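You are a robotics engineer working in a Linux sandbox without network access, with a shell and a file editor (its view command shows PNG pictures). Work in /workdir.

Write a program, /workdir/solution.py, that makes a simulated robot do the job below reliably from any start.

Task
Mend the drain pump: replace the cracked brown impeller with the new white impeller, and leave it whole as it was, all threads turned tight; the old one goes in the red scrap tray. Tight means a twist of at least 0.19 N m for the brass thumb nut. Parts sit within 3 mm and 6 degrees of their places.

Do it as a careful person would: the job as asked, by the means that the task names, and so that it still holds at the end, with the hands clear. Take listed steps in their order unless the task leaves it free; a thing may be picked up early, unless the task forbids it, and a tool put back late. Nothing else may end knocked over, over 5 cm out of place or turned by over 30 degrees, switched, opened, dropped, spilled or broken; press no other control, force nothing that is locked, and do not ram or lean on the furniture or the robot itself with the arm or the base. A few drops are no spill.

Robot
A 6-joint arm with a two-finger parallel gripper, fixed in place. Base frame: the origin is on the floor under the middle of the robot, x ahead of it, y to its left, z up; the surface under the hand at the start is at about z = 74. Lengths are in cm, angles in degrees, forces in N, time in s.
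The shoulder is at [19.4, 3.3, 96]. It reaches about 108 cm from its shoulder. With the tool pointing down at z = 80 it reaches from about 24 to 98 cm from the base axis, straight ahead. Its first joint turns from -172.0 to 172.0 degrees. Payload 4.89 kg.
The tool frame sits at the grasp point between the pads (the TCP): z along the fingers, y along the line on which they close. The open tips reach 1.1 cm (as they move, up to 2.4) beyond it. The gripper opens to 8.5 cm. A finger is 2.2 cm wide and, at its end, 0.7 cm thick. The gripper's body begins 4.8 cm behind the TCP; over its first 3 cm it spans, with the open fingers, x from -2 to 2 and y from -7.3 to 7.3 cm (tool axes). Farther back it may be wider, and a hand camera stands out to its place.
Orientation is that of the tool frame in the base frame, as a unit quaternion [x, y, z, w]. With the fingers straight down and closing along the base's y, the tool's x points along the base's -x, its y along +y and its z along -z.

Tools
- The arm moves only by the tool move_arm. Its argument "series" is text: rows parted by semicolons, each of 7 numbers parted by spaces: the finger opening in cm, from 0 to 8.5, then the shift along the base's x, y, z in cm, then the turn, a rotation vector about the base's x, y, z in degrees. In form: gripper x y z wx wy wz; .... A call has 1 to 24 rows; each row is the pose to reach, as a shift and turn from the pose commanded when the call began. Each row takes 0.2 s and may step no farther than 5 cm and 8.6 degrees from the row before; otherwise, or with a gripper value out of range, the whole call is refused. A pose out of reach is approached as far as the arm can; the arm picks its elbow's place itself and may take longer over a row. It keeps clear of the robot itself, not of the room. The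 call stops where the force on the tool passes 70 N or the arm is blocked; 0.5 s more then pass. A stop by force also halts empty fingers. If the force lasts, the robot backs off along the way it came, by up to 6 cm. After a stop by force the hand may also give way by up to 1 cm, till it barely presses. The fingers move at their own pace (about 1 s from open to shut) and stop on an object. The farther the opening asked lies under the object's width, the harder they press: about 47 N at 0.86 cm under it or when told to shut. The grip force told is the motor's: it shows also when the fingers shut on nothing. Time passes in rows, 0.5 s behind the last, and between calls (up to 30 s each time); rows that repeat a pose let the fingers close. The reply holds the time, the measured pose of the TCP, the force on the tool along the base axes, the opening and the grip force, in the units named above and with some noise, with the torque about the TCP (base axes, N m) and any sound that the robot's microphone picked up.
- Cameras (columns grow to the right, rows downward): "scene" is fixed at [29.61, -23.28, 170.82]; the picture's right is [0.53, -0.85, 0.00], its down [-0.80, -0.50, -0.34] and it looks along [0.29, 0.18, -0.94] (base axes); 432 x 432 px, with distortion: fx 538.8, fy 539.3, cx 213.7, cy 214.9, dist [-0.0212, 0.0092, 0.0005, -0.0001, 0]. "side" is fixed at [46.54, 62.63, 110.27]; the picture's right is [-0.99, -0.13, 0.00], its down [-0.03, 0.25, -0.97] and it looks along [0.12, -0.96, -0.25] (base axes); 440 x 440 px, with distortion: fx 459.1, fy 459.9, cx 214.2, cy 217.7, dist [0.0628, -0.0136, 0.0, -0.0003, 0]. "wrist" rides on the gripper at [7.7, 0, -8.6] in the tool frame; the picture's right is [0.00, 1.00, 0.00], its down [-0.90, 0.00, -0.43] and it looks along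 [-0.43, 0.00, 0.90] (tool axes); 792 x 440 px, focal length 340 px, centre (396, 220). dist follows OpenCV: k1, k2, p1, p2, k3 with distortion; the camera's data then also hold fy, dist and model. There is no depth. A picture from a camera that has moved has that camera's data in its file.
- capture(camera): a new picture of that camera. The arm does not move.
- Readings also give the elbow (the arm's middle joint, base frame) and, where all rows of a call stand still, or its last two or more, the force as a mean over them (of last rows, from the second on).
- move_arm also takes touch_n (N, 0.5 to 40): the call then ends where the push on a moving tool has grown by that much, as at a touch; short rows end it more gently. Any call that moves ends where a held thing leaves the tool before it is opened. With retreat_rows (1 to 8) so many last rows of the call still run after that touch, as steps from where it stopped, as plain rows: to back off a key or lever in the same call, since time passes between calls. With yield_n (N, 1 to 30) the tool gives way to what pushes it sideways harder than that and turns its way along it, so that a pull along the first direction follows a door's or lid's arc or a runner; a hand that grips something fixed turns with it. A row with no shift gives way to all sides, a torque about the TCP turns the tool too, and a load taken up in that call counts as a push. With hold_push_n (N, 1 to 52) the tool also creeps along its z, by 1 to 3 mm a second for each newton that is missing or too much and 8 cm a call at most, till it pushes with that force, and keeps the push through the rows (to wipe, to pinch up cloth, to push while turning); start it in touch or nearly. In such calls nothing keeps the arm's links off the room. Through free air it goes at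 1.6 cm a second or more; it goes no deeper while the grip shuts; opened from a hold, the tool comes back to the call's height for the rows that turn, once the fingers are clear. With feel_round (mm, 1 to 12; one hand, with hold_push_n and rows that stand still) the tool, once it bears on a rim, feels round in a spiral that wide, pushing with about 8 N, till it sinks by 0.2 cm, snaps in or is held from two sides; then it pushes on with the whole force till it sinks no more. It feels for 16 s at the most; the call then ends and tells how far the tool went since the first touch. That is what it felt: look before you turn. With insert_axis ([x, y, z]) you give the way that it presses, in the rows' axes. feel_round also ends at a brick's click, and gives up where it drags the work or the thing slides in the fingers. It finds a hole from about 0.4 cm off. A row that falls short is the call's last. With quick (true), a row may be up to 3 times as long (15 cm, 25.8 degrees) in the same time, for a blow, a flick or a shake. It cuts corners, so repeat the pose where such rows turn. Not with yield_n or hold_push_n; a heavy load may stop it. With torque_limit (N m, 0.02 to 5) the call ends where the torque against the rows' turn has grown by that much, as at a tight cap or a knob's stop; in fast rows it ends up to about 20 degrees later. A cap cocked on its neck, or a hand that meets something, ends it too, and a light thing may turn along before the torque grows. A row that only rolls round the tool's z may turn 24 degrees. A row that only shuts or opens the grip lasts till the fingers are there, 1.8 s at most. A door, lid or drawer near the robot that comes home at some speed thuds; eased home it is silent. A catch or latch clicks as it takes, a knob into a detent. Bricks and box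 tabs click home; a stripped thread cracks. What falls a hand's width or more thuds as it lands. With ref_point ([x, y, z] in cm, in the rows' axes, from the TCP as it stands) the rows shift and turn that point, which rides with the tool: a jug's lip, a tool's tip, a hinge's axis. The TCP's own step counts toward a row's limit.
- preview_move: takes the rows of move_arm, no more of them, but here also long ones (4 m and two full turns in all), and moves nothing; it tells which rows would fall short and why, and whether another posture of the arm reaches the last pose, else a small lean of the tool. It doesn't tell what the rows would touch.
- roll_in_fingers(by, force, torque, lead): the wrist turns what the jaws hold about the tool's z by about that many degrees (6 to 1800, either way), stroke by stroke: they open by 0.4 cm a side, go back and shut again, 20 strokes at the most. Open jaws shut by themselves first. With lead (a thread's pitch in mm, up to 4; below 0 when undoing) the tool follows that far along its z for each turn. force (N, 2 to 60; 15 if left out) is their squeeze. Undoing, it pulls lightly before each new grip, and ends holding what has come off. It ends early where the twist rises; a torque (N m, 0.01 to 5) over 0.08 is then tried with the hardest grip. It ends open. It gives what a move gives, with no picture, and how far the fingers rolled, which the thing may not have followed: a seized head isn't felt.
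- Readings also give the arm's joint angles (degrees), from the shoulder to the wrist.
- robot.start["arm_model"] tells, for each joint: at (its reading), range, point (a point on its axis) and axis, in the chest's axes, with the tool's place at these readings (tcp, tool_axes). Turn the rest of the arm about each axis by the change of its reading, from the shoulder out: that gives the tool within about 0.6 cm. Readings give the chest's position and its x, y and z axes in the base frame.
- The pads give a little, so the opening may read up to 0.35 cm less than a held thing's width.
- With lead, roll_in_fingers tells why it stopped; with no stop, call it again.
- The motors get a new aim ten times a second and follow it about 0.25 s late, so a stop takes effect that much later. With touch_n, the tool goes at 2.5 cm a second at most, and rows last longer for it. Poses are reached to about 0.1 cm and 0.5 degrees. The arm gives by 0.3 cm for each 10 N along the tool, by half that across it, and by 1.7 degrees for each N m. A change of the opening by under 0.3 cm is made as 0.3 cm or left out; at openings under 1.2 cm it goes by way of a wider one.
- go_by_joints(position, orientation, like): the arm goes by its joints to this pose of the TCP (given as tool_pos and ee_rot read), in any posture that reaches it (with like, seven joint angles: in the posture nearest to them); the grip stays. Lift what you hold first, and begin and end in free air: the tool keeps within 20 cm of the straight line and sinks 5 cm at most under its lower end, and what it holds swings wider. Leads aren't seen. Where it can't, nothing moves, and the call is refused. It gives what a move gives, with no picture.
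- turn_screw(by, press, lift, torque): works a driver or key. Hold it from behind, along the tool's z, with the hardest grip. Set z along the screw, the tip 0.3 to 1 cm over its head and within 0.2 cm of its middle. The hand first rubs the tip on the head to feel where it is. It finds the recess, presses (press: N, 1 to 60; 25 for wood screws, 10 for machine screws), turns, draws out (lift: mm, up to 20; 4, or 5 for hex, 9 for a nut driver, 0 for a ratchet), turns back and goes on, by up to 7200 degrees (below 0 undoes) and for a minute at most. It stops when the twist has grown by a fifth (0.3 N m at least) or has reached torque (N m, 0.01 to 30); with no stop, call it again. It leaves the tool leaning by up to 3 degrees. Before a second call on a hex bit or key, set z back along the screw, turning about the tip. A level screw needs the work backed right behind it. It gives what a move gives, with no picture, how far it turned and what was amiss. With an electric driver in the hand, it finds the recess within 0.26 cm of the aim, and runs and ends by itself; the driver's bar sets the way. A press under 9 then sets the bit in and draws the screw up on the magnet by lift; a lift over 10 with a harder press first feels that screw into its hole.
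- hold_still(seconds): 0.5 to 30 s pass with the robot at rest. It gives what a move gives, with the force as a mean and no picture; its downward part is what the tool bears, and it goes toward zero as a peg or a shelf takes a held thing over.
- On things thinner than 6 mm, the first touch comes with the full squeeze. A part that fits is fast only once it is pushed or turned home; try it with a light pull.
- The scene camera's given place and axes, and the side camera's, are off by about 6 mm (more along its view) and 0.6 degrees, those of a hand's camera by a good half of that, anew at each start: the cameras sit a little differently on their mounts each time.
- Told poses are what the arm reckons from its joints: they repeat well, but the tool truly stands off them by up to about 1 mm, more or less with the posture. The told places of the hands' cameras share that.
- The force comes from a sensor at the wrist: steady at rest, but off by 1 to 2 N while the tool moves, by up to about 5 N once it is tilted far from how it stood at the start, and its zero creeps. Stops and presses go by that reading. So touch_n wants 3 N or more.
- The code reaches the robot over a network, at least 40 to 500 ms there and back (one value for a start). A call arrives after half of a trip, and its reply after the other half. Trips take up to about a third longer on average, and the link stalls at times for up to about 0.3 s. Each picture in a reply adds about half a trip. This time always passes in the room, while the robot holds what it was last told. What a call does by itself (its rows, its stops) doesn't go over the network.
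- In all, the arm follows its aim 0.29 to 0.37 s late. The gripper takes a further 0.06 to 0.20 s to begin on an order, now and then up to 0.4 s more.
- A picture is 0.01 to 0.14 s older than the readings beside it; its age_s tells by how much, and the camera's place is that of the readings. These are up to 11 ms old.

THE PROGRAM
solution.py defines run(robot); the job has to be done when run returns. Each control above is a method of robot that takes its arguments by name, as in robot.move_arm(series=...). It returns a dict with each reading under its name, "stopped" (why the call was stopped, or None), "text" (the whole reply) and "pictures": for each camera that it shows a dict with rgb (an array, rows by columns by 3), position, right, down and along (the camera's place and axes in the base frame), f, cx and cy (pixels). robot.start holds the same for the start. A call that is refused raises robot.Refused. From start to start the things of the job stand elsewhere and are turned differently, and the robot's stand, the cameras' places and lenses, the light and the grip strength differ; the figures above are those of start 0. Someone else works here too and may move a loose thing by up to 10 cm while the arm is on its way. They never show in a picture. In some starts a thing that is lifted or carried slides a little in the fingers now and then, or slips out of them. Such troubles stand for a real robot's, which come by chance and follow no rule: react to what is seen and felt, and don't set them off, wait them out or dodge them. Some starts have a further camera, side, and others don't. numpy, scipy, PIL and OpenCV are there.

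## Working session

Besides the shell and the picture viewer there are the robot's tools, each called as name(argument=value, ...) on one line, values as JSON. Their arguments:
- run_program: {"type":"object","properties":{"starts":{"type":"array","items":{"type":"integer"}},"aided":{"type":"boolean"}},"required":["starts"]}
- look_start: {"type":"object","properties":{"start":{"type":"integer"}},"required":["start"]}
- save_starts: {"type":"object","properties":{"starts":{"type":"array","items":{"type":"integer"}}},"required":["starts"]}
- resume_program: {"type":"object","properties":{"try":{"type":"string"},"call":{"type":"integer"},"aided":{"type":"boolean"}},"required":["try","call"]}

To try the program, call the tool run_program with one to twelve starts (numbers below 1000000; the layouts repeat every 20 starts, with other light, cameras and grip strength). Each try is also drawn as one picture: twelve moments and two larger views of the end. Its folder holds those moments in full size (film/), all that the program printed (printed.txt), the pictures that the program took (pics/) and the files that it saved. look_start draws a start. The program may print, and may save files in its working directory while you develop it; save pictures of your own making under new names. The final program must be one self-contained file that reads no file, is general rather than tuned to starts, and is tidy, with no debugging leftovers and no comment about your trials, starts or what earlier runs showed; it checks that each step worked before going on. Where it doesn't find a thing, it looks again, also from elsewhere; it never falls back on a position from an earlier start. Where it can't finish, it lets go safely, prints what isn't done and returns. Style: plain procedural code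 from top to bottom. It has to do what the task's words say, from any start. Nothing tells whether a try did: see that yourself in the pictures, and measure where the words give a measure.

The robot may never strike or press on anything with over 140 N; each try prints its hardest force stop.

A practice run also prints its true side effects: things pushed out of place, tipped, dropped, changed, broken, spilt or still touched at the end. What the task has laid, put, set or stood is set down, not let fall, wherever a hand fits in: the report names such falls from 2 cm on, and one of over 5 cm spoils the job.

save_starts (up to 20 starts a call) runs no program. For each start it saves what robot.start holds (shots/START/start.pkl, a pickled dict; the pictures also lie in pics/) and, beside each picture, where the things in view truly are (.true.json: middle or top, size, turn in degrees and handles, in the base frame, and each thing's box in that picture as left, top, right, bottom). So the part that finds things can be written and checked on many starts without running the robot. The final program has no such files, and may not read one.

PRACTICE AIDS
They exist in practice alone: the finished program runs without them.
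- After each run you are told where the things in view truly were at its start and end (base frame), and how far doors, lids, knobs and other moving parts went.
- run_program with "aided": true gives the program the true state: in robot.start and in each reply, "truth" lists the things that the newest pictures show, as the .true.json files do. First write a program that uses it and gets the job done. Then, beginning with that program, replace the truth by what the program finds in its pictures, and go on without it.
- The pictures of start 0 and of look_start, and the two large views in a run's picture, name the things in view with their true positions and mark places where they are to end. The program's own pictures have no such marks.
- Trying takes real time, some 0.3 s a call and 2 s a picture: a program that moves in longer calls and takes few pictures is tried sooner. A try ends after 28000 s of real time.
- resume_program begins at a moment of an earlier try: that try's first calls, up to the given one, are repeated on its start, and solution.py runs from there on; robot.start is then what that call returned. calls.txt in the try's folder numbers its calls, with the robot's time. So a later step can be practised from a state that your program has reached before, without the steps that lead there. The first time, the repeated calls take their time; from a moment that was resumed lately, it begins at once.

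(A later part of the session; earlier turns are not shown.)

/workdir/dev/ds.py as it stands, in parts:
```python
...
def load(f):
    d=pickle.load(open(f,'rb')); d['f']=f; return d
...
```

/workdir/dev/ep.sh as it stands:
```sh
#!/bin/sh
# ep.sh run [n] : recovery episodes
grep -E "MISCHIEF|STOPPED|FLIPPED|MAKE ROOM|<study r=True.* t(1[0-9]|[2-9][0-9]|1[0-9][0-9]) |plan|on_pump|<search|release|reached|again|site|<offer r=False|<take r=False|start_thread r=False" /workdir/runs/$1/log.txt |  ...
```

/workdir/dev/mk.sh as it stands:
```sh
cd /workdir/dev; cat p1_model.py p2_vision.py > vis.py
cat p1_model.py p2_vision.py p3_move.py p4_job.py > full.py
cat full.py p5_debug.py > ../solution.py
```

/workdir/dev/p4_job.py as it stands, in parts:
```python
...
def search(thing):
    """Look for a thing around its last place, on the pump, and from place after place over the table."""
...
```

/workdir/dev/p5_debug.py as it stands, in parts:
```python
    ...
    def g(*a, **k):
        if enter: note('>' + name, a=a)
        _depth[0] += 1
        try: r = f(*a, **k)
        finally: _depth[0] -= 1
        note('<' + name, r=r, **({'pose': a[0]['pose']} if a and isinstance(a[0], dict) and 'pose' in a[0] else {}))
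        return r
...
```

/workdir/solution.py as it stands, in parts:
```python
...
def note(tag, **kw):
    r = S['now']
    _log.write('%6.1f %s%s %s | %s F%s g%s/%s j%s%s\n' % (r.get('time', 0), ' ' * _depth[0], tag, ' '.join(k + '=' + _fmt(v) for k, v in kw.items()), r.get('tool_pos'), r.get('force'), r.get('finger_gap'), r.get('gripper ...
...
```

```bash
cd /workdir/dev; cat ../runs/028_start*/log.txt | grep -a HEIGHT | sed 's/.*HEIGHT //; s/|.*//' | awk '{n=NF; split($(n-4),u,"="); split($(n-3),h,"="); split($(n-1),p,"="); split($n,c,"="); k=(p[2]<6?"pump":"table")" under="u[2]" highest="h[2]; a[k]++; if(c[2]>m)m=c[2]} END{for(k in a)print k,a[k]; print "cpu",m}' | sort; echo; grep -a "STOPPED" ../runs/028_start*/log.txt | sed 's/  */ /g; s/..\/runs\/028_//' | cut -c1-150 | head -20; for s in 62 55 72; do echo == $s; ./ep.sh 028_start$s 200 | grep -v "site" | awk -v s=$s '{l[NR]=$0} /MISCHIEF/{m=NR} END{for(i=m;i<=NR && i<m+22;i++)print l[i]}'; done
```

```text
cpu 0.18
pump under=12.00 highest=12.00 49
pump under=13.80 highest=13.80 27
table under=11.00 highest=13.80 1
table under=12.00 highest=12.00 13
table under=13.80 highest=13.80 15
table under=2.00 highest=12.00 1
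table under=2.00 highest=13.80 4
table under=2.00 highest=2.00 5
table under=5.00 highest=12.00 3
table under=8.00 highest=12.00 2
table under=8.00 highest=13.80 5

start55/log.txt: 952.5 STOPPED stopped in row 1: the held thing left the tool; the commanded pose is now the measured one | [31.51, 54.68, 86.11] F[2.
start62/log.txt: 779.6 STOPPED stopped in row 7: the held thing left the tool; the commanded pose is now the measured one | [54.1, -2.43, 91.26] F[0.1
== 62
 622.0 MISCHIEF housing g3.0/38.0 j-8
 631.8 <study r=True pose=P([47.15 33.41 77.59] t84 y-54.5) g5.0/0.1 j13
 631.8 plan plan=(10.42,(5.60,3.00,45.00,-7,1.10),-7) g5.0/0.1 j13
 641.6 again score=0.69 shift=[0. 0. 0.] g5.32/0.1 j-17
 646.5 reached short=[0.02 0.03 -0.04] g5.32/0.1 j-17
 670.1 release off=[0.06 -0.05 -1.88] g2.96/37.8 j-86 STOP
 678.0 <study r=True pose=P([51.44 -4.61 81.66] t130 y60.0) g8.52/0.1 j-16
 678.0 plan plan=(0.56,(5.60,3.00,330.00,-14,1.10),26.00) g8.52/0.1 j-16
 687.7 again score=0.68 shift=[0.38 -0.15 0. ] g5.24/0.1 j6
 692.5 reached short=[-0.05 0.03 -0.01] g5.24/0.2 j5
 710.4 release off=[0.04 -0.08 2.38] g4.04/38.1 j82 STOP
 718.4 <study r=True pose=P([52.37 -3.7 77.59] t84 y-61.8) g8.52/0.2 j-16
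 718.4 plan plan=(1.12,(5.60,3.00,-161.25,28,1.10),-56.00) g8.52/0.2 j-16
 731.8 again score=0.12 shift=[-0.6 -0.3 0. ] g5.24/0.1 j155
 739.3 <study r=True pose=P([52.45 -3.7 77.59] t84 y-61.8) g8.52/0.1 j-16
 739.3 plan plan=(12.00,(5.60,3.00,-161.25,0,1.10),0) g8.52/0.1 j-16
 751.1 again score=0.36 shift=[-0.15 0.07 0. ] g5.24/0.0 j144
 757.5 <study r=True pose=P([52.37 -3.62 77.59] t84 y-61.8) g8.52/0.0 j-16
 757.5 plan plan=(18.00,(5.60,3.00,18.75,0,1.10),0) g8.52/0.0 j-16
 766.9 again score=0.96 shift=[0.07 -0.07 0. ] g5.24/0.1 j-36
 771.5 reached short=[-0.03 0.05 0. ] g5.24/0.0 j-36
 779.6 STOPPED stopped in row 7: the held thing left the tool; the commanded pose is now the measured one g1.52/0.0 j-90
== 55
 756.4 MISCHIEF housing g3.0/44.3 j-19
 763.8 <offer r=False pose=P([10.14 42.46 74.04] t0 y-89.7) g1.48/0.0 j-41
 788.7 on_pump score=0.69 pose=P([25.98 53.84 83.84] t109 y59.7) mid=[-6.05 -2.76 2.69] g8.48/0.1 j-12
 788.7 <search r=None pose=P([25.98 53.84 83.84] t109 y59.7) g8.48/0.1 j-12
 788.7 plan plan=(14.43,(5.60,3.00,159.22,0,1.10),0) g8.48/0.1 j-12
 796.7 again score=0.33 shift=[-0.97 1.5 0. ] g5.2/0.2 j-108
 827.3 on_pump score=0.70 pose=P([27.14 50.89 84.45] t121 y165.2) mid=[-6.43 -2.05 2.67] g8.48/0.0 j-12
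 827.3 <search r=None pose=P([27.14 50.89 84.45] t121 y165.2) g8.48/0.0 j-12
 827.3 plan plan=(13.23,(5.60,3.00,59.66,0,1.10),30.00) g8.48/0.0 j-12
 833.8 again score=0.64 shift=[0.82 -1.05 0. ] g5.2/0.1 j-6
 836.6 reached short=[-0.05 0.04 3.96] g5.2/0.4 j-7 STOP
 860.2 on_pump score=0.70 pose=P([26.92 50.4 84.07] t101 y147.3) mid=[-5.43 -3.09 3.36] g8.52/0.0 j-12
 860.2 <search r=None pose=P([26.92 50.4 84.07] t101 y147.3) g8.52/0.0 j-12
 860.2 plan plan=(20.56,(5.60,3.00,36.16,-42,1.10),-42) g8.52/0.0 j-12
 867.8 again score=0.64 shift=[0.15 0.3 0. ] g5.2/0.0 j9
 872.2 reached short=[0.01 0.08 0.19] g5.28/1.8 j9 STOP
 900.7 on_pump score=0.68 pose=P([26.69 51.27 80.5 ] t57 y26.1) mid=[-6.02 -2.55 2.31] g8.52/0.1 j-12
 900.7 <search r=None pose=P([26.69 51.27 80.5 ] t57 y26.1) g8.52/0.1 j-12
 900.7 plan plan=(26.02,(5.60,3.00,35.18,-28,1.10),29.03) g8.52/0.1 j-12
 907.2 again score=0.71 shift=[0. 0. 0.] g5.24/0.1 j12
 911.0 reached short=[0.39 0.32 0.88] g5.24/0.0 j13 STOP
 940.6 on_pump score=0.69 pose=P([26.59 51.52 80.45] t57 y23.0) mid=[-6.09 -2.35 2.25] g8.52/0.0 j-12
== 72
 815.1 MISCHIEF housing g3.0/47.9 j-40
 822.7 <offer r=False pose=P([48.45 1.51 74.04] t0 y-73.4) g1.48/0.1 j-41
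 850.5 on_pump score=0.23 pose=P([56.4 -19.77 79.41] t98 y139.3) mid=[-0.91 2.39 -1.12] g8.48/0.1 j-14
 962.0 on_pump score=0.23 pose=P([56.62 -19.91 79.17] t99 y136.2) mid=[-0.75 2.3 -1.4 ] g8.48/0.0 j-14
1064.4 <search r=None pose=P([42.94 -6.67 81.62] t130 y118.1) g8.48/0.1 j40
1067.2 <study r=True pose=P([42.34 -6.66 81.62] t130 y114.4) g8.48/0.0 j-20
1067.2 plan plan=(0.00,(5.60,3.00,-155.62,0,1.10),-40.00) g8.48/0.0 j-20
1078.5 again score=0.33 shift=[1.95 0.6 0. ] g5.2/0.1 j129
1083.7 <study r=True pose=P([42.41 -6.66 81.62] t130 y114.4) g8.48/0.0 j-20
1083.7 plan plan=(6.56,(5.60,3.00,24.38,-14,1.10),26.00) g8.48/0.0 j-20
1092.6 again score=0.60 shift=[0.22 -0.3 0. ] g5.2/0.0 j-42
1096.2 reached short=[0.39 0.17 1.5 ] g5.2/0.1 j-44 STOP
1114.2 release off=[-0.05 0.04 0.48] g2.4/46.1 j-109 STOP
1120.8 <study r=True pose=P([32.64 -30.69 79.59] t130 y6.4) g8.52/0.1 j-19
1120.8 plan plan=(0.00,(5.60,3.00,-129.38,0,1.10),-40.00) g8.52/0.1 j-19
1132.3 again score=0.55 shift=[-0.22 0. 0. ] g5.24/0.3 j67
1134.5 reached short=[0.02 0.02 4.82] g5.24/0.1 j66 STOP
1140.9 <study r=True pose=P([31.4 -30.26 81.62] t130 y127.5) g8.52/0.0 j-19
1140.9 plan plan=(6.56,(5.60,3.00,-142.50,-14,1.10),-54.00) g8.52/0.0 j-19
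1151.3 again score=0.55 shift=[1.2 -0.15 0. ] g5.24/0.1 j68
1154.7 reached short=[-0.42 -0.35 1.98] g5.24/0.1 j70 STOP
1161.5 <study r=True pose=P([30.77 -33.61 79.59] t130 y6.4) g8.52/0.0 j-19
```

```bash
cd /workdir/dev; for s in 62 55 72 66; do echo == $s; grep -a "HEIGHT\|MISCHIEF" ../runs/028_start$s/log.txt | sed 's/  */ /g; s/ cpu.*//; s/|.*//' | awk '{l[NR]=$0} /MISCHIEF/{m=NR} END{for(i=m;i<=NR;i++)print l[i]}'; done; echo; echo "what followed each lowered move:"; for f in ../runs/028_start*/log.txt; do awk -v f=${f:19:2} '/HEIGHT/{split($0,a,"under="); split(a[2],b," "); split(b[2],c,"="); low=(b[1]+0<c[2]+0); if(low){t=$1; u=b[1]; n=$3}} low&&/<carry|release/{x=$0; gsub(/  +/," ",x); sub(/\|.*/,"",x); print t,n,u,"->",x; low=0}' $f; done
```

```text
== 62
 622.0 MISCHIEF housing 
 649.9 HEIGHT housing under=13.80 highest=13.80 far=39.91 pump=20.45
 695.9 HEIGHT housing under=13.80 highest=13.80 far=5.37 pump=25.52
 775.0 HEIGHT housing under=8.00 highest=13.80 far=3.64 pump=24.25
== 55
 756.4 MISCHIEF housing 
== 72
 815.1 MISCHIEF housing 
1099.8 HEIGHT housing under=13.80 highest=13.80 far=22.82 pump=18.44
== 66
 274.8 MISCHIEF nut 

what followed each lowered move:
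270.7 nut 8.00 ->  278.9 <carry r=True 
887.0 strainer 8.00 ->  898.6 <carry r=False 
1310.7 new 2.00 -> 1323.2 release off=[0.02 0.01 0.17] 
565.8 strainer 8.00 ->  578.6 release off=[ 0.02 0.02 -0.02] 
600.6 strainer 8.00 ->  607.5 <carry r=True 
646.4 strainer 2.00 ->  657.4 release off=[-0.04 -0. -0.04] 
472.5 housing 2.00 ->  475.9 <carry r=True 
540.1 old 5.00 ->  543.6 <carry r=True 
645.5 new 8.00 ->  658.8 release off=[ 0.05 0.01 -0.08] 
126.2 new 11.00 ->  142.6 release off=[-0.06 0.03 0.21] 
489.5 housing 5.00 ->  494.7 <carry r=True 
630.0 old 5.00 ->  633.4 <carry r=True 
744.9 new 2.00 ->  755.6 release off=[-0.01 -0.08 -0.08] 
170.6 nut 2.00 ->  173.7 <carry r=True 
503.0 strainer 8.00 ->  517.4 release off=[ 0.04 -0.03 -0.01] 
```

```bash
cd /workdir/dev; cat > t40.py <<'E'
import glob,re,numpy as np
rows=[]; holds={}
for f in sorted(glob.glob('../runs/0*_start*/log.txt')):
    L=open(f,errors='ignore').read().splitlines(); inside=False; name=None; g=None
    for i,l in enumerate(L):
        m=re.search(r'>(stand_up|park|install|scrap|screw_on) a=\(([a-z ]+)',l)
        if m: name=m[2]
        if '>stand_up' in l: inside=True
        if '<stand_up' in l or '>park' in l: inside=False
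        if inside and ' site ' in l: holds[name]=holds.get(name,0)+1
        if 'STOPPED' in l and 'held thing left' in l and not any('MISCHIEF' in x for x in L[max(i-2,0):i]):
            p=np.array(eval(re.search(r'\| (\[.*?\])',l)[1])); d=None
            for x in L[i+1:]:
                m=re.search(r'<(search r=None|study r=True) pose=P\(\[(.*?)\]',x)
                if m: q=np.array(m[2].split(),float); d=np.hypot(*(q-p)[:2]); break
            rows.append(('lying' if inside else 'upright',name,f.split('/')[2].replace('_start','_'),round(p[2]-74),None if d is None else round(d),g,re.search(r' g([\d.]+)/',l)[1]))
        m=re.search(r' g([\d.]+/[\d.]+) ',l)
        if m: g=m[1]
import itertools
for k,v in itertools.groupby(sorted(rows,key=lambda r:r[:3]),key=lambda r:r[:2]):
    v=list(v)
    print(k, [r[2:] for r in v] if k[0]=='lying' else [(r[3],r[4]) for r in v])
print(holds)
E
python t40.py
```

```text
('lying', 'housing') [('014_38', 15, 7, '5.24/0.0', '1.28'), ('017_35', 19, 29, '1.89/13.1', '1.52'), ('018_34', 18, 8, '4.03/47.9', '1.52'), ('028_55', 12, 3, '5.24/0.1', '1.48'), ('028_62', 17, 49, '2.96/37.4', '1.52')]
('lying', 'nut') [('022_24', 18, 5, '2.56/30.7', '1.64'), ('022_24', 5, 0, '2.4/28.7', '1.56'), ('022_24', 16, 1, '2.56/32.0', '1.6'), ('022_24', 18, 26, '1.6/31.3', '0.72'), ('022_24', 18, 13, '2.4/28.1', '1.56'), ('022_26', 14, 1, '2.56/33.2', '1.63'), ('022_33', 18, 7, '2.41/37.3', '1.64'), ('022_33', 18, 0, '2.41/36.7', '1.6')]
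('lying', 'old impeller') [('015_26', 14, None, '6.24/0.1', '2.83')]
('lying', 'strainer') [('014_33', 8, 2, '7.44/0.0', '5.04'), ('014_37', 2, 6, '7.44/0.1', '5.12'), ('014_42', 4, 2, '7.42/0.0', '5.12'), ('015_25', 24, None, '7.41/0.2', '5.05'), ('017_25', 19, 7, '5.24/17.6', '4.96'), ('017_27', 7, None, '5.29/16.7', '5.13')]
('upright', 'housing') [(19, 3), (19, 39), (19, 0), (18, 5), (19, 3)]
('upright', 'new impeller') [(17, 0), (18, 0)]
('upright', 'nut') [(17, 7), (12, 1), (4, 0), (14, 0), (17, 2), (17, 2), (12, 1), (12, 4), (17, 7), (17, 0), (17, 7), (16, 0), (16, 7), (16, 0)]
('upright', 'old impeller') [(19, 29), (8, 5), (8, 42)]
{'nut': 171, 'new impeller': 40, 'housing': 14, 'strainer': 47, 'old impeller': 19}
```

```bash
cd /workdir/dev; sh mk.sh; python mkclean.py; cd ..; python -m py_compile solution.py && echo ok; grep -c "note(\|MISCHIEF\|PRACTICE\|pickle\|open(" solution.py; diff dev/final_026.py solution.py | grep '^[<>]' | wc -l; python -m pyflakes solution.py 2>&1 | head; cp solution.py dev/final_029.py
```

```text
1369 lines; longest [(112, 923), (112, 977), (113, 872), (113, 971), (114, 322), (114, 688)]
ok
0
45
python3.13: No module named pyflakes
```

run_program(starts=[75,76,77,78,79,80,81,82,83,84,85,86])

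```text
start 75: the program ran to its end; ended at 1155 s after 600 calls; force stops 0; side effects: none; picture: runs/029_start75/film.png
truly, at the start (base frame, cm): new white impeller middle [41.6, 40.6, 77.0], turned -137.0 degrees; blue lint strainer middle [35.0, 55.5, 81.7], turned 0.0 degrees; grey pump housing middle [35.0, 54.9, 83.4], turned 0.0 degrees; brass thumb nut middle [35.0, 60.6, 84.8], turned 0.0 degrees; brass thumb nut middle [30.4, 53.3, 84.8], turned 0.0 degrees; brass thumb nut middle [39.6, 53.3, 84.8], turned 0.0 degrees; scrap top [8.0, 63.5, 74.4], turned 0.0 degrees; wooden impeller stand middle [58.8, 59.5, 75.4], turned 0.0 degrees
truly, at the end (base frame, cm): new white impeller middle [35.0, 55.5, 79.8], turned -137.0 degrees; blue lint strainer middle [35.0, 55.5, 81.7], turned 0.0 degrees; grey pump housing middle [35.0, 54.9, 83.4], turned 0.0 degrees; brass thumb nut middle [35.0, 60.6, 84.8], turned 145.0 degrees; brass thumb nut middle [30.4, 53.3, 84.8], turned 146.0 degrees; brass thumb nut middle [39.6, 53.3, 84.8], turned 98.0 degrees; cracked brown impeller middle [8.0, 63.6, 77.4], turned 1.0 degrees; scrap top [8.0, 63.5, 74.4], turned 0.0 degrees; wooden impeller stand middle [58.8, 59.5, 75.4], turned 0.0 degrees; leaflet middle [42.1, 83.3, 87.3], turned -8.0 degrees; red scrap tray middle [8.0, 63.5, 75.7], turned 0.0 degrees
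The pump is mended.

start 76: the program ran to its end; ended at 1115 s after 608 calls; force stops 0; side effects: none; picture: runs/029_start76/film.png
truly, at the start (base frame, cm): new white impeller middle [60.4, 10.8, 77.0], turned 161.0 degrees; blue lint strainer middle [74.6, 18.0, 81.7], turned -45.0 degrees; grey pump housing middle [74.2, 17.6, 83.4], turned -45.0 degrees; brass thumb nut middle [78.2, 21.6, 84.8], turned -45.0 degrees; brass thumb nut middle [69.8, 19.8, 84.8], turned -45.0 degrees; brass thumb nut middle [76.3, 13.2, 84.8], turned -45.0 degrees; scrap top [61.2, 42.8, 74.4], turned -45.0 degrees; red scrap tray middle [61.2, 42.8, 75.7], turned -45.0 degrees
truly, at the end (base frame, cm): new white impeller middle [74.6, 18.0, 79.8], turned 162.0 degrees; blue lint strainer middle [74.5, 18.0, 81.7], turned -45.0 degrees; grey pump housing middle [74.2, 17.6, 83.4], turned -46.0 degrees; brass thumb nut middle [78.2, 21.6, 84.8], turned 120.0 degrees; brass thumb nut middle [69.8, 19.8, 84.8], turned 115.0 degrees; brass thumb nut middle [76.3, 13.2, 84.8], turned 17.0 degrees; cracked brown impeller middle [61.2, 42.8, 77.4], turned -45.0 degrees; scrap top [61.2, 42.8, 74.4], turned -45.0 degrees; wooden impeller stand middle [94.2, 4.1, 75.4], turned -45.0 degrees; leaflet middle [94.3, 42.2, 87.3], turned -46.0 degrees; red scrap tray middle [61.2, 42.8, 75.7], turned -45.0 degrees
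The pump is mended.

start 77: the program ran to its end; ended at 1061 s after 641 calls; force stops 0; side effects: none; picture: runs/029_start77/film.png
truly, at the start (base frame, cm): new white impeller middle [71.8, -0.6, 77.0], turned 169.0 degrees; blue lint strainer middle [71.1, 21.6, 81.7], turned -45.0 degrees; grey pump housing middle [70.7, 21.1, 83.4], turned -45.0 degrees; brass thumb nut middle [74.7, 25.2, 84.8], turned -45.0 degrees; brass thumb nut middle [66.3, 23.3, 84.8], turned -45.0 degrees; brass thumb nut middle [72.8, 16.8, 84.8], turned -45.0 degrees; scrap top [57.6, 46.3, 74.4], turned -45.0 degrees; red scrap tray middle [57.6, 46.3, 75.7], turned -45.0 degrees
truly, at the end (base frame, cm): new white impeller middle [71.0, 21.5, 79.8], turned 128.0 degrees; blue lint strainer middle [71.0, 21.5, 81.7], turned -44.0 degrees; grey pump housing middle [70.7, 21.2, 83.4], turned -46.0 degrees; brass thumb nut middle [74.7, 25.2, 84.8], turned 124.0 degrees; brass thumb nut middle [66.3, 23.3, 84.8], turned 130.0 degrees; brass thumb nut middle [72.8, 16.8, 84.8], turned 14.0 degrees; cracked brown impeller middle [57.6, 46.5, 77.4], turned -45.0 degrees; scrap top [57.6, 46.3, 74.4], turned -45.0 degrees; wooden impeller stand middle [90.7, 7.6, 75.4], turned -45.0 degrees; leaflet middle [99.1, 42.1, 87.3], turned -43.0 degrees; red scrap tray middle [57.6, 46.3, 75.7], turned -45.0 degrees
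The pump is mended.

start 78: the program ran to its end; ended at 1081 s after 630 calls; force stops 0; side effects: none; picture: runs/029_start78/film.png
truly, at the start (base frame, cm): new white impeller middle [74.6, 43.1, 77.0], turned -1.0 degrees; blue lint strainer middle [71.1, 28.6, 81.7], turned -45.0 degrees; grey pump housing middle [70.7, 28.2, 83.4], turned -45.0 degrees; brass thumb nut middle [74.7, 32.2, 84.8], turned -45.0 degrees; brass thumb nut middle [66.3, 30.4, 84.8], turned -45.0 degrees; brass thumb nut middle [72.8, 23.8, 84.8], turned -45.0 degrees; scrap top [57.6, 53.4, 74.4], turned -45.0 degrees
truly, at the end (base frame, cm): new white impeller middle [71.0, 28.7, 79.8], turned -1.0 degrees; blue lint strainer middle [71.0, 28.6, 81.7], turned -45.0 degrees; grey pump housing middle [70.6, 28.2, 83.4], turned -46.0 degrees; brass thumb nut middle [74.7, 32.2, 84.8], turned 141.0 degrees; brass thumb nut middle [66.3, 30.4, 84.8], turned 145.0 degrees; brass thumb nut middle [72.8, 23.8, 84.8], turned 33.0 degrees; cracked brown impeller middle [57.6, 53.6, 77.4], turned -54.0 degrees; scrap top [57.6, 53.4, 74.4], turned -45.0 degrees; wooden impeller stand middle [90.7, 14.7, 75.4], turned -45.0 degrees; leaflet middle [91.6, 50.6, 87.3], turned -43.0 degrees; red scrap tray middle [57.6, 53.4, 75.7], turned -45.0 degrees
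The pump is mended.

start 79: the program ran to its end; ended at 1104 s after 683 calls; force stops 0; side effects: none; picture: runs/029_start79/film.png
truly, at the start (base frame, cm): new white impeller middle [53.9, 46.0, 77.0], turned -66.0 degrees; blue lint strainer middle [30.0, 55.5, 81.7], turned 0.0 degrees; grey pump housing middle [30.0, 54.9, 83.4], turned 0.0 degrees; brass thumb nut middle [30.0, 60.6, 84.8], turned 0.0 degrees; brass thumb nut middle [25.4, 53.3, 84.8], turned 0.0 degrees; brass thumb nut middle [34.6, 53.3, 84.8], turned 0.0 degrees; scrap top [3.0, 63.5, 74.4], turned 0.0 degrees
truly, at the end (base frame, cm): new white impeller middle [30.0, 55.4, 79.8], turned 133.0 degrees; blue lint strainer middle [30.1, 55.5, 81.7], turned -1.0 degrees; grey pump housing middle [30.1, 54.9, 83.4], turned -1.0 degrees; brass thumb nut middle [30.0, 60.6, 84.8], turned 144.0 degrees; brass thumb nut middle [25.4, 53.3, 84.8], turned 158.0 degrees; brass thumb nut middle [34.6, 53.3, 84.8], turned 73.0 degrees; cracked brown impeller middle [3.0, 63.5, 77.4], turned 0.0 degrees; scrap top [3.0, 63.5, 74.4], turned 0.0 degrees; wooden impeller stand middle [53.8, 59.5, 75.4], turned 0.0 degrees; leaflet middle [31.2, 88.3, 87.3], turned 0.0 degrees; red scrap tray middle [3.0, 63.5, 75.7], turned 0.0 degrees
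The pump is mended.

start 80: the program ran to its end; ended at 1190 s after 688 calls; force stops 0; side effects: none; picture: runs/029_start80/film.png
truly, at the start (base frame, cm): new white impeller middle [65.9, -23.8, 77.0], turned -25.0 degrees; blue lint strainer middle [55.5, -25.0, 81.7], turned -90.0 degrees; grey pump housing middle [54.9, -25.0, 83.4], turned -90.0 degrees; brass thumb nut middle [60.6, -25.0, 84.8], turned -90.0 degrees; brass thumb nut middle [53.4, -20.4, 84.8], turned -90.0 degrees; brass thumb nut middle [53.4, -29.6, 84.8], turned -90.0 degrees; scrap top [63.5, 2.0, 74.4], turned -90.0 degrees
truly, at the end (base frame, cm): new white impeller middle [55.5, -24.9, 79.8], turned -55.0 degrees; blue lint strainer middle [55.5, -25.0, 81.7], turned -75.0 degrees; grey pump housing middle [54.9, -25.0, 83.4], turned -91.0 degrees; brass thumb nut middle [60.6, -25.0, 84.8], turned 64.0 degrees; brass thumb nut middle [53.4, -20.4, 84.8], turned 63.0 degrees; brass thumb nut middle [53.4, -29.6, 84.8], turned -29.0 degrees; cracked brown impeller middle [63.5, 2.1, 77.4], turned -90.0 degrees; scrap top [63.5, 2.0, 74.4], turned -90.0 degrees; wooden impeller stand middle [59.5, -48.7, 75.4], turned -90.0 degrees; leaflet middle [85.0, -12.7, 87.3], turned -103.0 degrees; red scrap tray middle [63.5, 2.0, 75.7], turned -90.0 degrees
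The strainer has slipped out of the fingers.
The pump is mended.

start 81: the program ran to its end; ended at 1078 s after 570 calls; force stops 0; side effects: none; picture: runs/029_start81/film.png
truly, at the start (base frame, cm): new white impeller middle [78.7, 23.7, 77.0], turned -81.0 degrees; blue lint strainer middle [64.0, 21.6, 81.7], turned -45.0 degrees; grey pump housing middle [63.6, 21.1, 83.4], turned -45.0 degrees; brass thumb nut middle [67.6, 25.2, 84.8], turned -45.0 degrees; brass thumb nut middle [59.2, 23.3, 84.8], turned -45.0 degrees; brass thumb nut middle [65.7, 16.8, 84.8], turned -45.0 degrees; cracked brown impeller middle [64.0, 21.6, 79.8], turned -45.0 degrees; scrap top [50.6, 46.3, 74.4], turned -45.0 degrees; red scrap tray middle [50.6, 46.3, 75.7], turned -45.0 degrees
truly, at the end (base frame, cm): new white impeller middle [64.0, 21.5, 79.8], turned -52.0 degrees; blue lint strainer middle [64.0, 21.5, 81.7], turned -45.0 degrees; grey pump housing middle [63.6, 21.1, 83.4], turned -45.0 degrees; brass thumb nut middle [67.6, 25.2, 84.8], turned 103.0 degrees; brass thumb nut middle [59.2, 23.3, 84.8], turned 105.0 degrees; brass thumb nut middle [65.7, 16.8, 84.8], turned 59.0 degrees; cracked brown impeller middle [50.6, 46.3, 77.4], turned -44.0 degrees; scrap top [50.6, 46.3, 74.4], turned -45.0 degrees; wooden impeller stand middle [83.6, 7.6, 75.4], turned -45.0 degrees; leaflet middle [82.5, 46.9, 87.3], turned -48.0 degrees; red scrap tray middle [50.6, 46.3, 75.7], turned -45.0 degrees
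The pump is mended.

start 82: the program ran to its end; ended at 1283 s after 674 calls; force stops 0; side effects: none; picture: runs/029_start82/film.png
truly, at the start (base frame, cm): new white impeller middle [88.2, 22.7, 75.8], turned -149.0 degrees; blue lint strainer middle [64.0, 21.6, 81.7], turned -45.0 degrees; grey pump housing middle [63.6, 21.1, 83.4], turned -45.0 degrees; brass thumb nut middle [67.6, 25.2, 84.8], turned -45.0 degrees; brass thumb nut middle [59.2, 23.3, 84.8], turned -45.0 degrees; brass thumb nut middle [65.7, 16.8, 84.8], turned -45.0 degrees; cracked brown impeller middle [64.0, 21.6, 79.8], turned -45.0 degrees; scrap top [50.6, 46.3, 74.4], turned -45.0 degrees
truly, at the end (base frame, cm): new white impeller middle [64.0, 21.5, 79.8], turned -64.0 degrees; blue lint strainer middle [64.0, 21.6, 81.7], turned -40.0 degrees; grey pump housing middle [63.6, 21.1, 83.4], turned -45.0 degrees; brass thumb nut middle [67.6, 25.2, 84.8], turned 96.0 degrees; brass thumb nut middle [59.2, 23.3, 84.8], turned -102.0 degrees; brass thumb nut middle [65.7, 16.8, 84.8], turned 67.0 degrees; cracked brown impeller middle [50.6, 46.3, 77.4], turned -50.0 degrees; scrap top [50.6, 46.3, 74.4], turned -45.0 degrees; wooden impeller stand middle [85.0, 18.3, 75.4], turned -39.0 degrees; leaflet middle [79.2, 52.4, 87.3], turned -46.0 degrees; red scrap tray middle [50.6, 46.3, 75.7], turned -45.0 degrees
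The housing has moved in the fingers.
The nut has slipped out of the fingers.
The nut has slipped out of the fingers.
The pump is mended.

start 83: the program ran to its end; ended at 1189 s after 621 calls; force stops 0; side effects: none; picture: runs/029_start83/film.png
truly, at the start (base frame, cm): new white impeller middle [34.3, 39.0, 77.0], turned -68.0 degrees; blue lint strainer middle [30.0, 55.5, 81.7], turned 0.0 degrees; grey pump housing middle [30.0, 54.9, 83.4], turned 0.0 degrees; brass thumb nut middle [30.0, 60.6, 84.8], turned 0.0 degrees; brass thumb nut middle [25.4, 53.3, 84.8], turned 0.0 degrees; brass thumb nut middle [34.6, 53.3, 84.8], turned 0.0 degrees; scrap top [3.0, 63.5, 74.4], turned 0.0 degrees
truly, at the end (base frame, cm): new white impeller middle [30.0, 55.5, 79.8], turned -68.0 degrees; blue lint strainer middle [30.0, 55.4, 81.7], turned 0.0 degrees; grey pump housing middle [30.1, 54.9, 83.4], turned 0.0 degrees; brass thumb nut middle [30.0, 60.6, 84.8], turned 144.0 degrees; brass thumb nut middle [25.4, 53.3, 84.8], turned 146.0 degrees; brass thumb nut middle [34.6, 53.3, 84.8], turned 106.0 degrees; cracked brown impeller middle [2.9, 63.7, 77.4], turned -1.0 degrees; scrap top [3.0, 63.5, 74.4], turned 0.0 degrees; wooden impeller stand middle [53.8, 59.5, 75.4], turned 0.0 degrees; leaflet middle [20.5, 86.8, 87.3], turned 5.0 degrees; red scrap tray middle [3.0, 63.5, 75.7], turned 0.0 degrees
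The pump is mended.

start 84: the program ran to its end; ended at 1155 s after 581 calls; force stops 0; side effects: none; picture: runs/029_start84/film.png
truly, at the start (base frame, cm): new white impeller middle [97.6, 24.7, 77.0], turned -169.0 degrees; blue lint strainer middle [74.6, 25.1, 81.7], turned -45.0 degrees; grey pump housing middle [74.2, 24.7, 83.4], turned -45.0 degrees; brass thumb nut middle [78.2, 28.7, 84.8], turned -45.0 degrees; brass thumb nut middle [69.8, 26.8, 84.8], turned -45.0 degrees; brass thumb nut middle [76.3, 20.3, 84.8], turned -45.0 degrees; scrap top [61.2, 49.9, 74.4], turned -45.0 degrees
truly, at the end (base frame, cm): new white impeller middle [74.6, 25.1, 79.8], turned -80.0 degrees; blue lint strainer middle [74.6, 25.0, 81.7], turned -45.0 degrees; grey pump housing middle [74.2, 24.7, 83.4], turned -45.0 degrees; brass thumb nut middle [78.2, 28.7, 84.8], turned 104.0 degrees; brass thumb nut middle [69.8, 26.8, 84.8], turned 105.0 degrees; brass thumb nut middle [76.3, 20.3, 84.8], turned 57.0 degrees; cracked brown impeller middle [61.2, 50.0, 77.4], turned -45.0 degrees; scrap top [61.2, 49.9, 74.4], turned -45.0 degrees; wooden impeller stand middle [94.2, 11.1, 75.4], turned -45.0 degrees; leaflet middle [87.4, 55.5, 87.3], turned -49.0 degrees; red scrap tray middle [61.2, 49.9, 75.7], turned -45.0 degrees
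The pump is mended.

start 85: the program ran to its end; ended at 1234 s after 853 calls; force stops 0; side effects: none; picture: runs/029_start85/film.png
truly, at the start (base frame, cm): new white impeller middle [66.9, -29.3, 77.0], turned 148.0 degrees; blue lint strainer middle [55.5, -20.0, 81.7], turned -90.0 degrees; grey pump housing middle [54.9, -20.0, 83.4], turned -90.0 degrees; brass thumb nut middle [60.6, -20.0, 84.8], turned -90.0 degrees; brass thumb nut middle [53.4, -15.4, 84.8], turned -90.0 degrees; brass thumb nut middle [53.4, -24.6, 84.8], turned -90.0 degrees; cracked brown impeller middle [55.5, -20.0, 79.8], turned -90.0 degrees; scrap top [63.5, 7.0, 74.4], turned -90.0 degrees; red scrap tray middle [63.5, 7.0, 75.7], turned -90.0 degrees
truly, at the end (base frame, cm): new white impeller middle [55.4, -19.9, 79.8], turned 146.0 degrees; blue lint strainer middle [55.5, -19.9, 81.7], turned -91.0 degrees; grey pump housing middle [54.9, -20.0, 83.4], turned -91.0 degrees; brass thumb nut middle [60.6, -20.0, 84.8], turned 149.0 degrees; brass thumb nut middle [53.4, -15.4, 84.8], turned 99.0 degrees; brass thumb nut middle [53.4, -24.6, 84.8], turned -20.0 degrees; cracked brown impeller middle [63.7, 7.1, 77.4], turned -90.0 degrees; scrap top [63.5, 7.0, 74.4], turned -90.0 degrees; wooden impeller stand middle [59.5, -43.7, 75.4], turned -90.0 degrees; leaflet middle [91.3, -17.5, 87.3], turned -88.0 degrees; red scrap tray middle [63.5, 7.0, 75.7], turned -90.0 degrees
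The nut has slipped out of the fingers.
The nut has slipped out of the fingers.
The pump is mended.

start 86: the program ran to its end; ended at 1430 s after 782 calls; force stops 0; side effects: none; picture: runs/029_start86/film.png
truly, at the start (base frame, cm): new white impeller middle [73.2, 9.0, 77.0], turned -10.0 degrees; blue lint strainer middle [64.0, 21.6, 81.7], turned -45.0 degrees; grey pump housing middle [63.6, 21.1, 83.4], turned -45.0 degrees; brass thumb nut middle [67.6, 25.2, 84.8], turned -45.0 degrees; brass thumb nut middle [59.2, 23.3, 84.8], turned -45.0 degrees; brass thumb nut middle [65.7, 16.8, 84.8], turned -45.0 degrees; cracked brown impeller middle [64.0, 21.6, 79.8], turned -45.0 degrees; scrap top [50.6, 46.3, 74.4], turned -45.0 degrees; red scrap tray middle [50.6, 46.3, 75.7], turned -45.0 degrees
truly, at the end (base frame, cm): new white impeller middle [64.0, 21.5, 79.8], turned -11.0 degrees; blue lint strainer middle [64.0, 21.5, 81.7], turned -45.0 degrees; grey pump housing middle [63.6, 21.1, 83.4], turned -45.0 degrees; brass thumb nut middle [67.6, 25.2, 84.8], turned 107.0 degrees; brass thumb nut middle [59.2, 23.3, 84.8], turned 111.0 degrees; brass thumb nut middle [65.7, 16.8, 84.8], turned 115.0 degrees; cracked brown impeller middle [50.7, 46.4, 77.4], turned -45.0 degrees; scrap top [50.6, 46.3, 74.4], turned -45.0 degrees; wooden impeller stand middle [83.6, 7.6, 75.4], turned -45.0 degrees; leaflet middle [89.8, 38.5, 87.3], turned -35.0 degrees; red scrap tray middle [50.6, 46.3, 75.7], turned -45.0 degrees
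The nut has slipped out of the fingers.
The nut has slipped out of the fingers.
The pump is mended.
```

```bash
cd /workdir; cmp solution.py runs/029_start86/solution.py && echo same; python - <<'E'
import cv2,glob,json,numpy as np
ims=[]
for s in range(75,87):
    im=cv2.imread(f'runs/029_start{s}/film.png')[620:900,740:1280]; im=cv2.resize(im,(380,197),interpolation=cv2.INTER_AREA)
    cv2.putText(im,str(s),(4,18),0,0.6,(0,0,255),2); ims.append(im)
cv2.imwrite('/tmp/ends.png',np.vstack([np.hstack(ims[i:i+4]) for i in range(0,12,4)]))
fs=sorted(glob.glob('runs/029_start79/pics/*_wrist.png'))
fs=[f for f in fs if 44<=int(f.split('/')[-1][:3])<=400]
ims=[]
for f in fs:
    j=json.load(open(f[:-4]+'.json')); q=np.array([j['right'],j['down'],j['along']])@(np.array([53.9,46,77])-j['position'])
    u=q[:2]/q[2]*j['f']+[j['cx'],j['cy']]
    if 30<u[0]<760 and 20<u[1]<400:
        im=cv2.resize(cv2.imread(f),(300,167),interpolation=cv2.INTER_AREA); cv2.putText(im,f.split('/')[-1][:3],(4,16),0,0.5,(0,0,255),2); ims.append(im)
print(len(ims)); ims=ims[:30]
while len(ims)%5: ims.append(ims[0]*0)
cv2.imwrite('/tmp/s79.png',np.vstack([np.hstack(ims[i:i+5]) for i in range(0,len(ims),5)]))
E
```

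```text
same
14
```

View /tmp/ends.png

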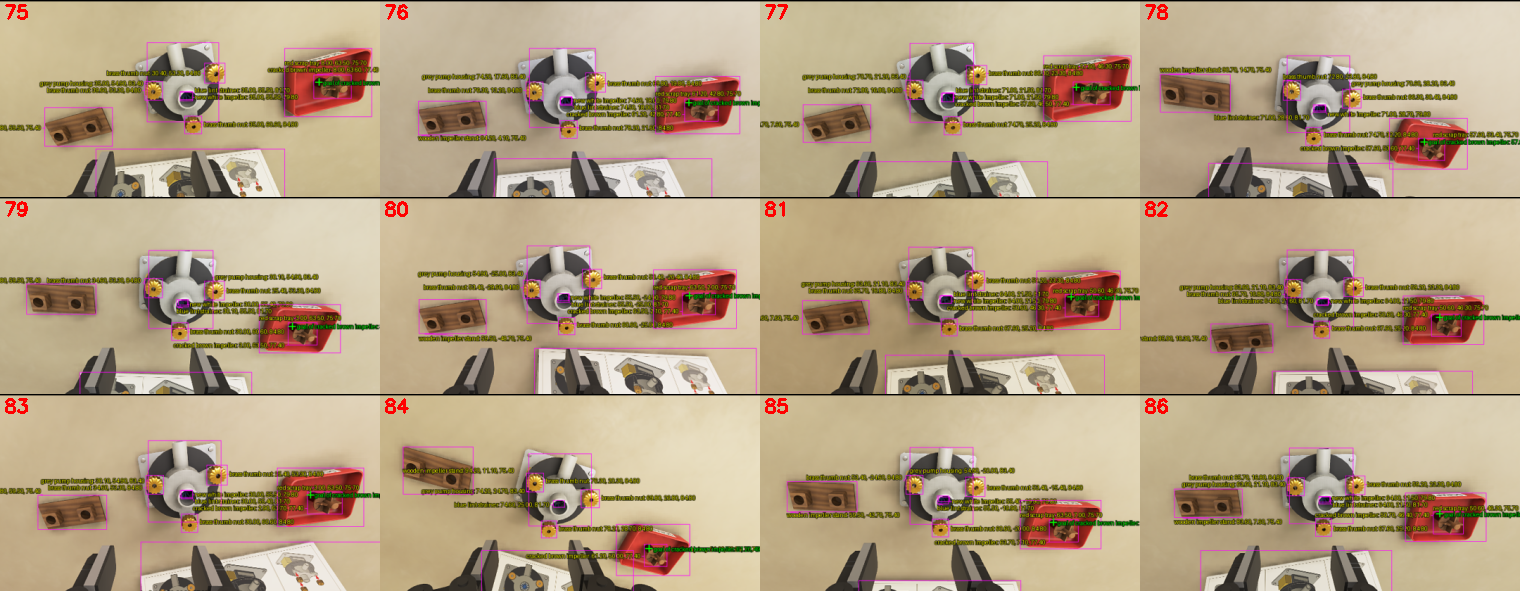

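View /tmp/s79.png

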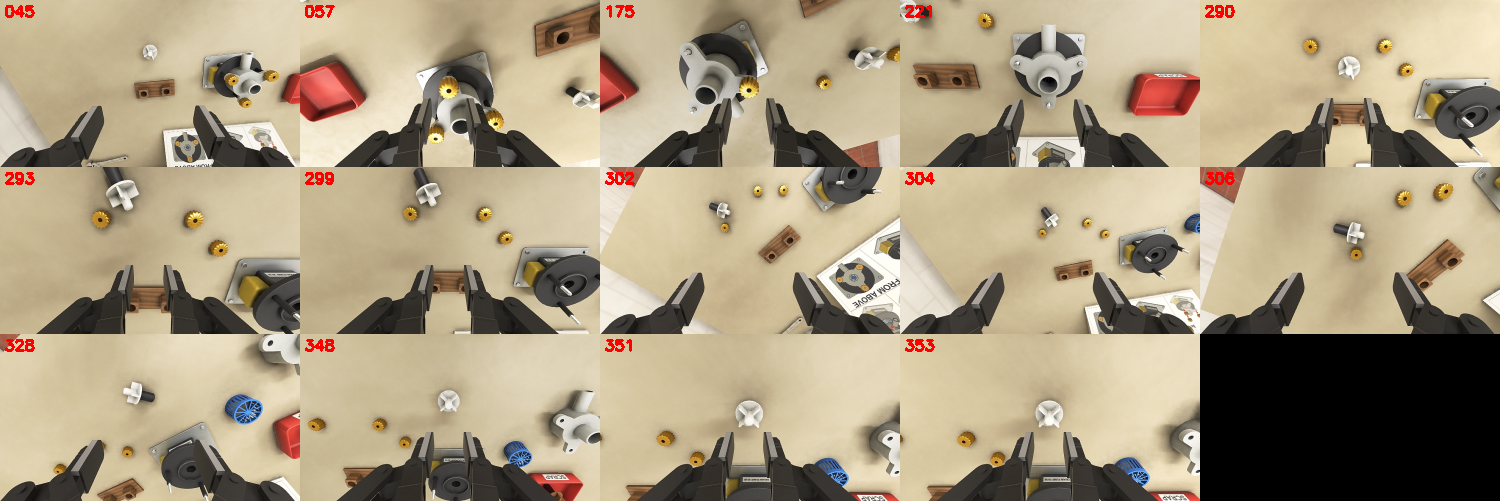

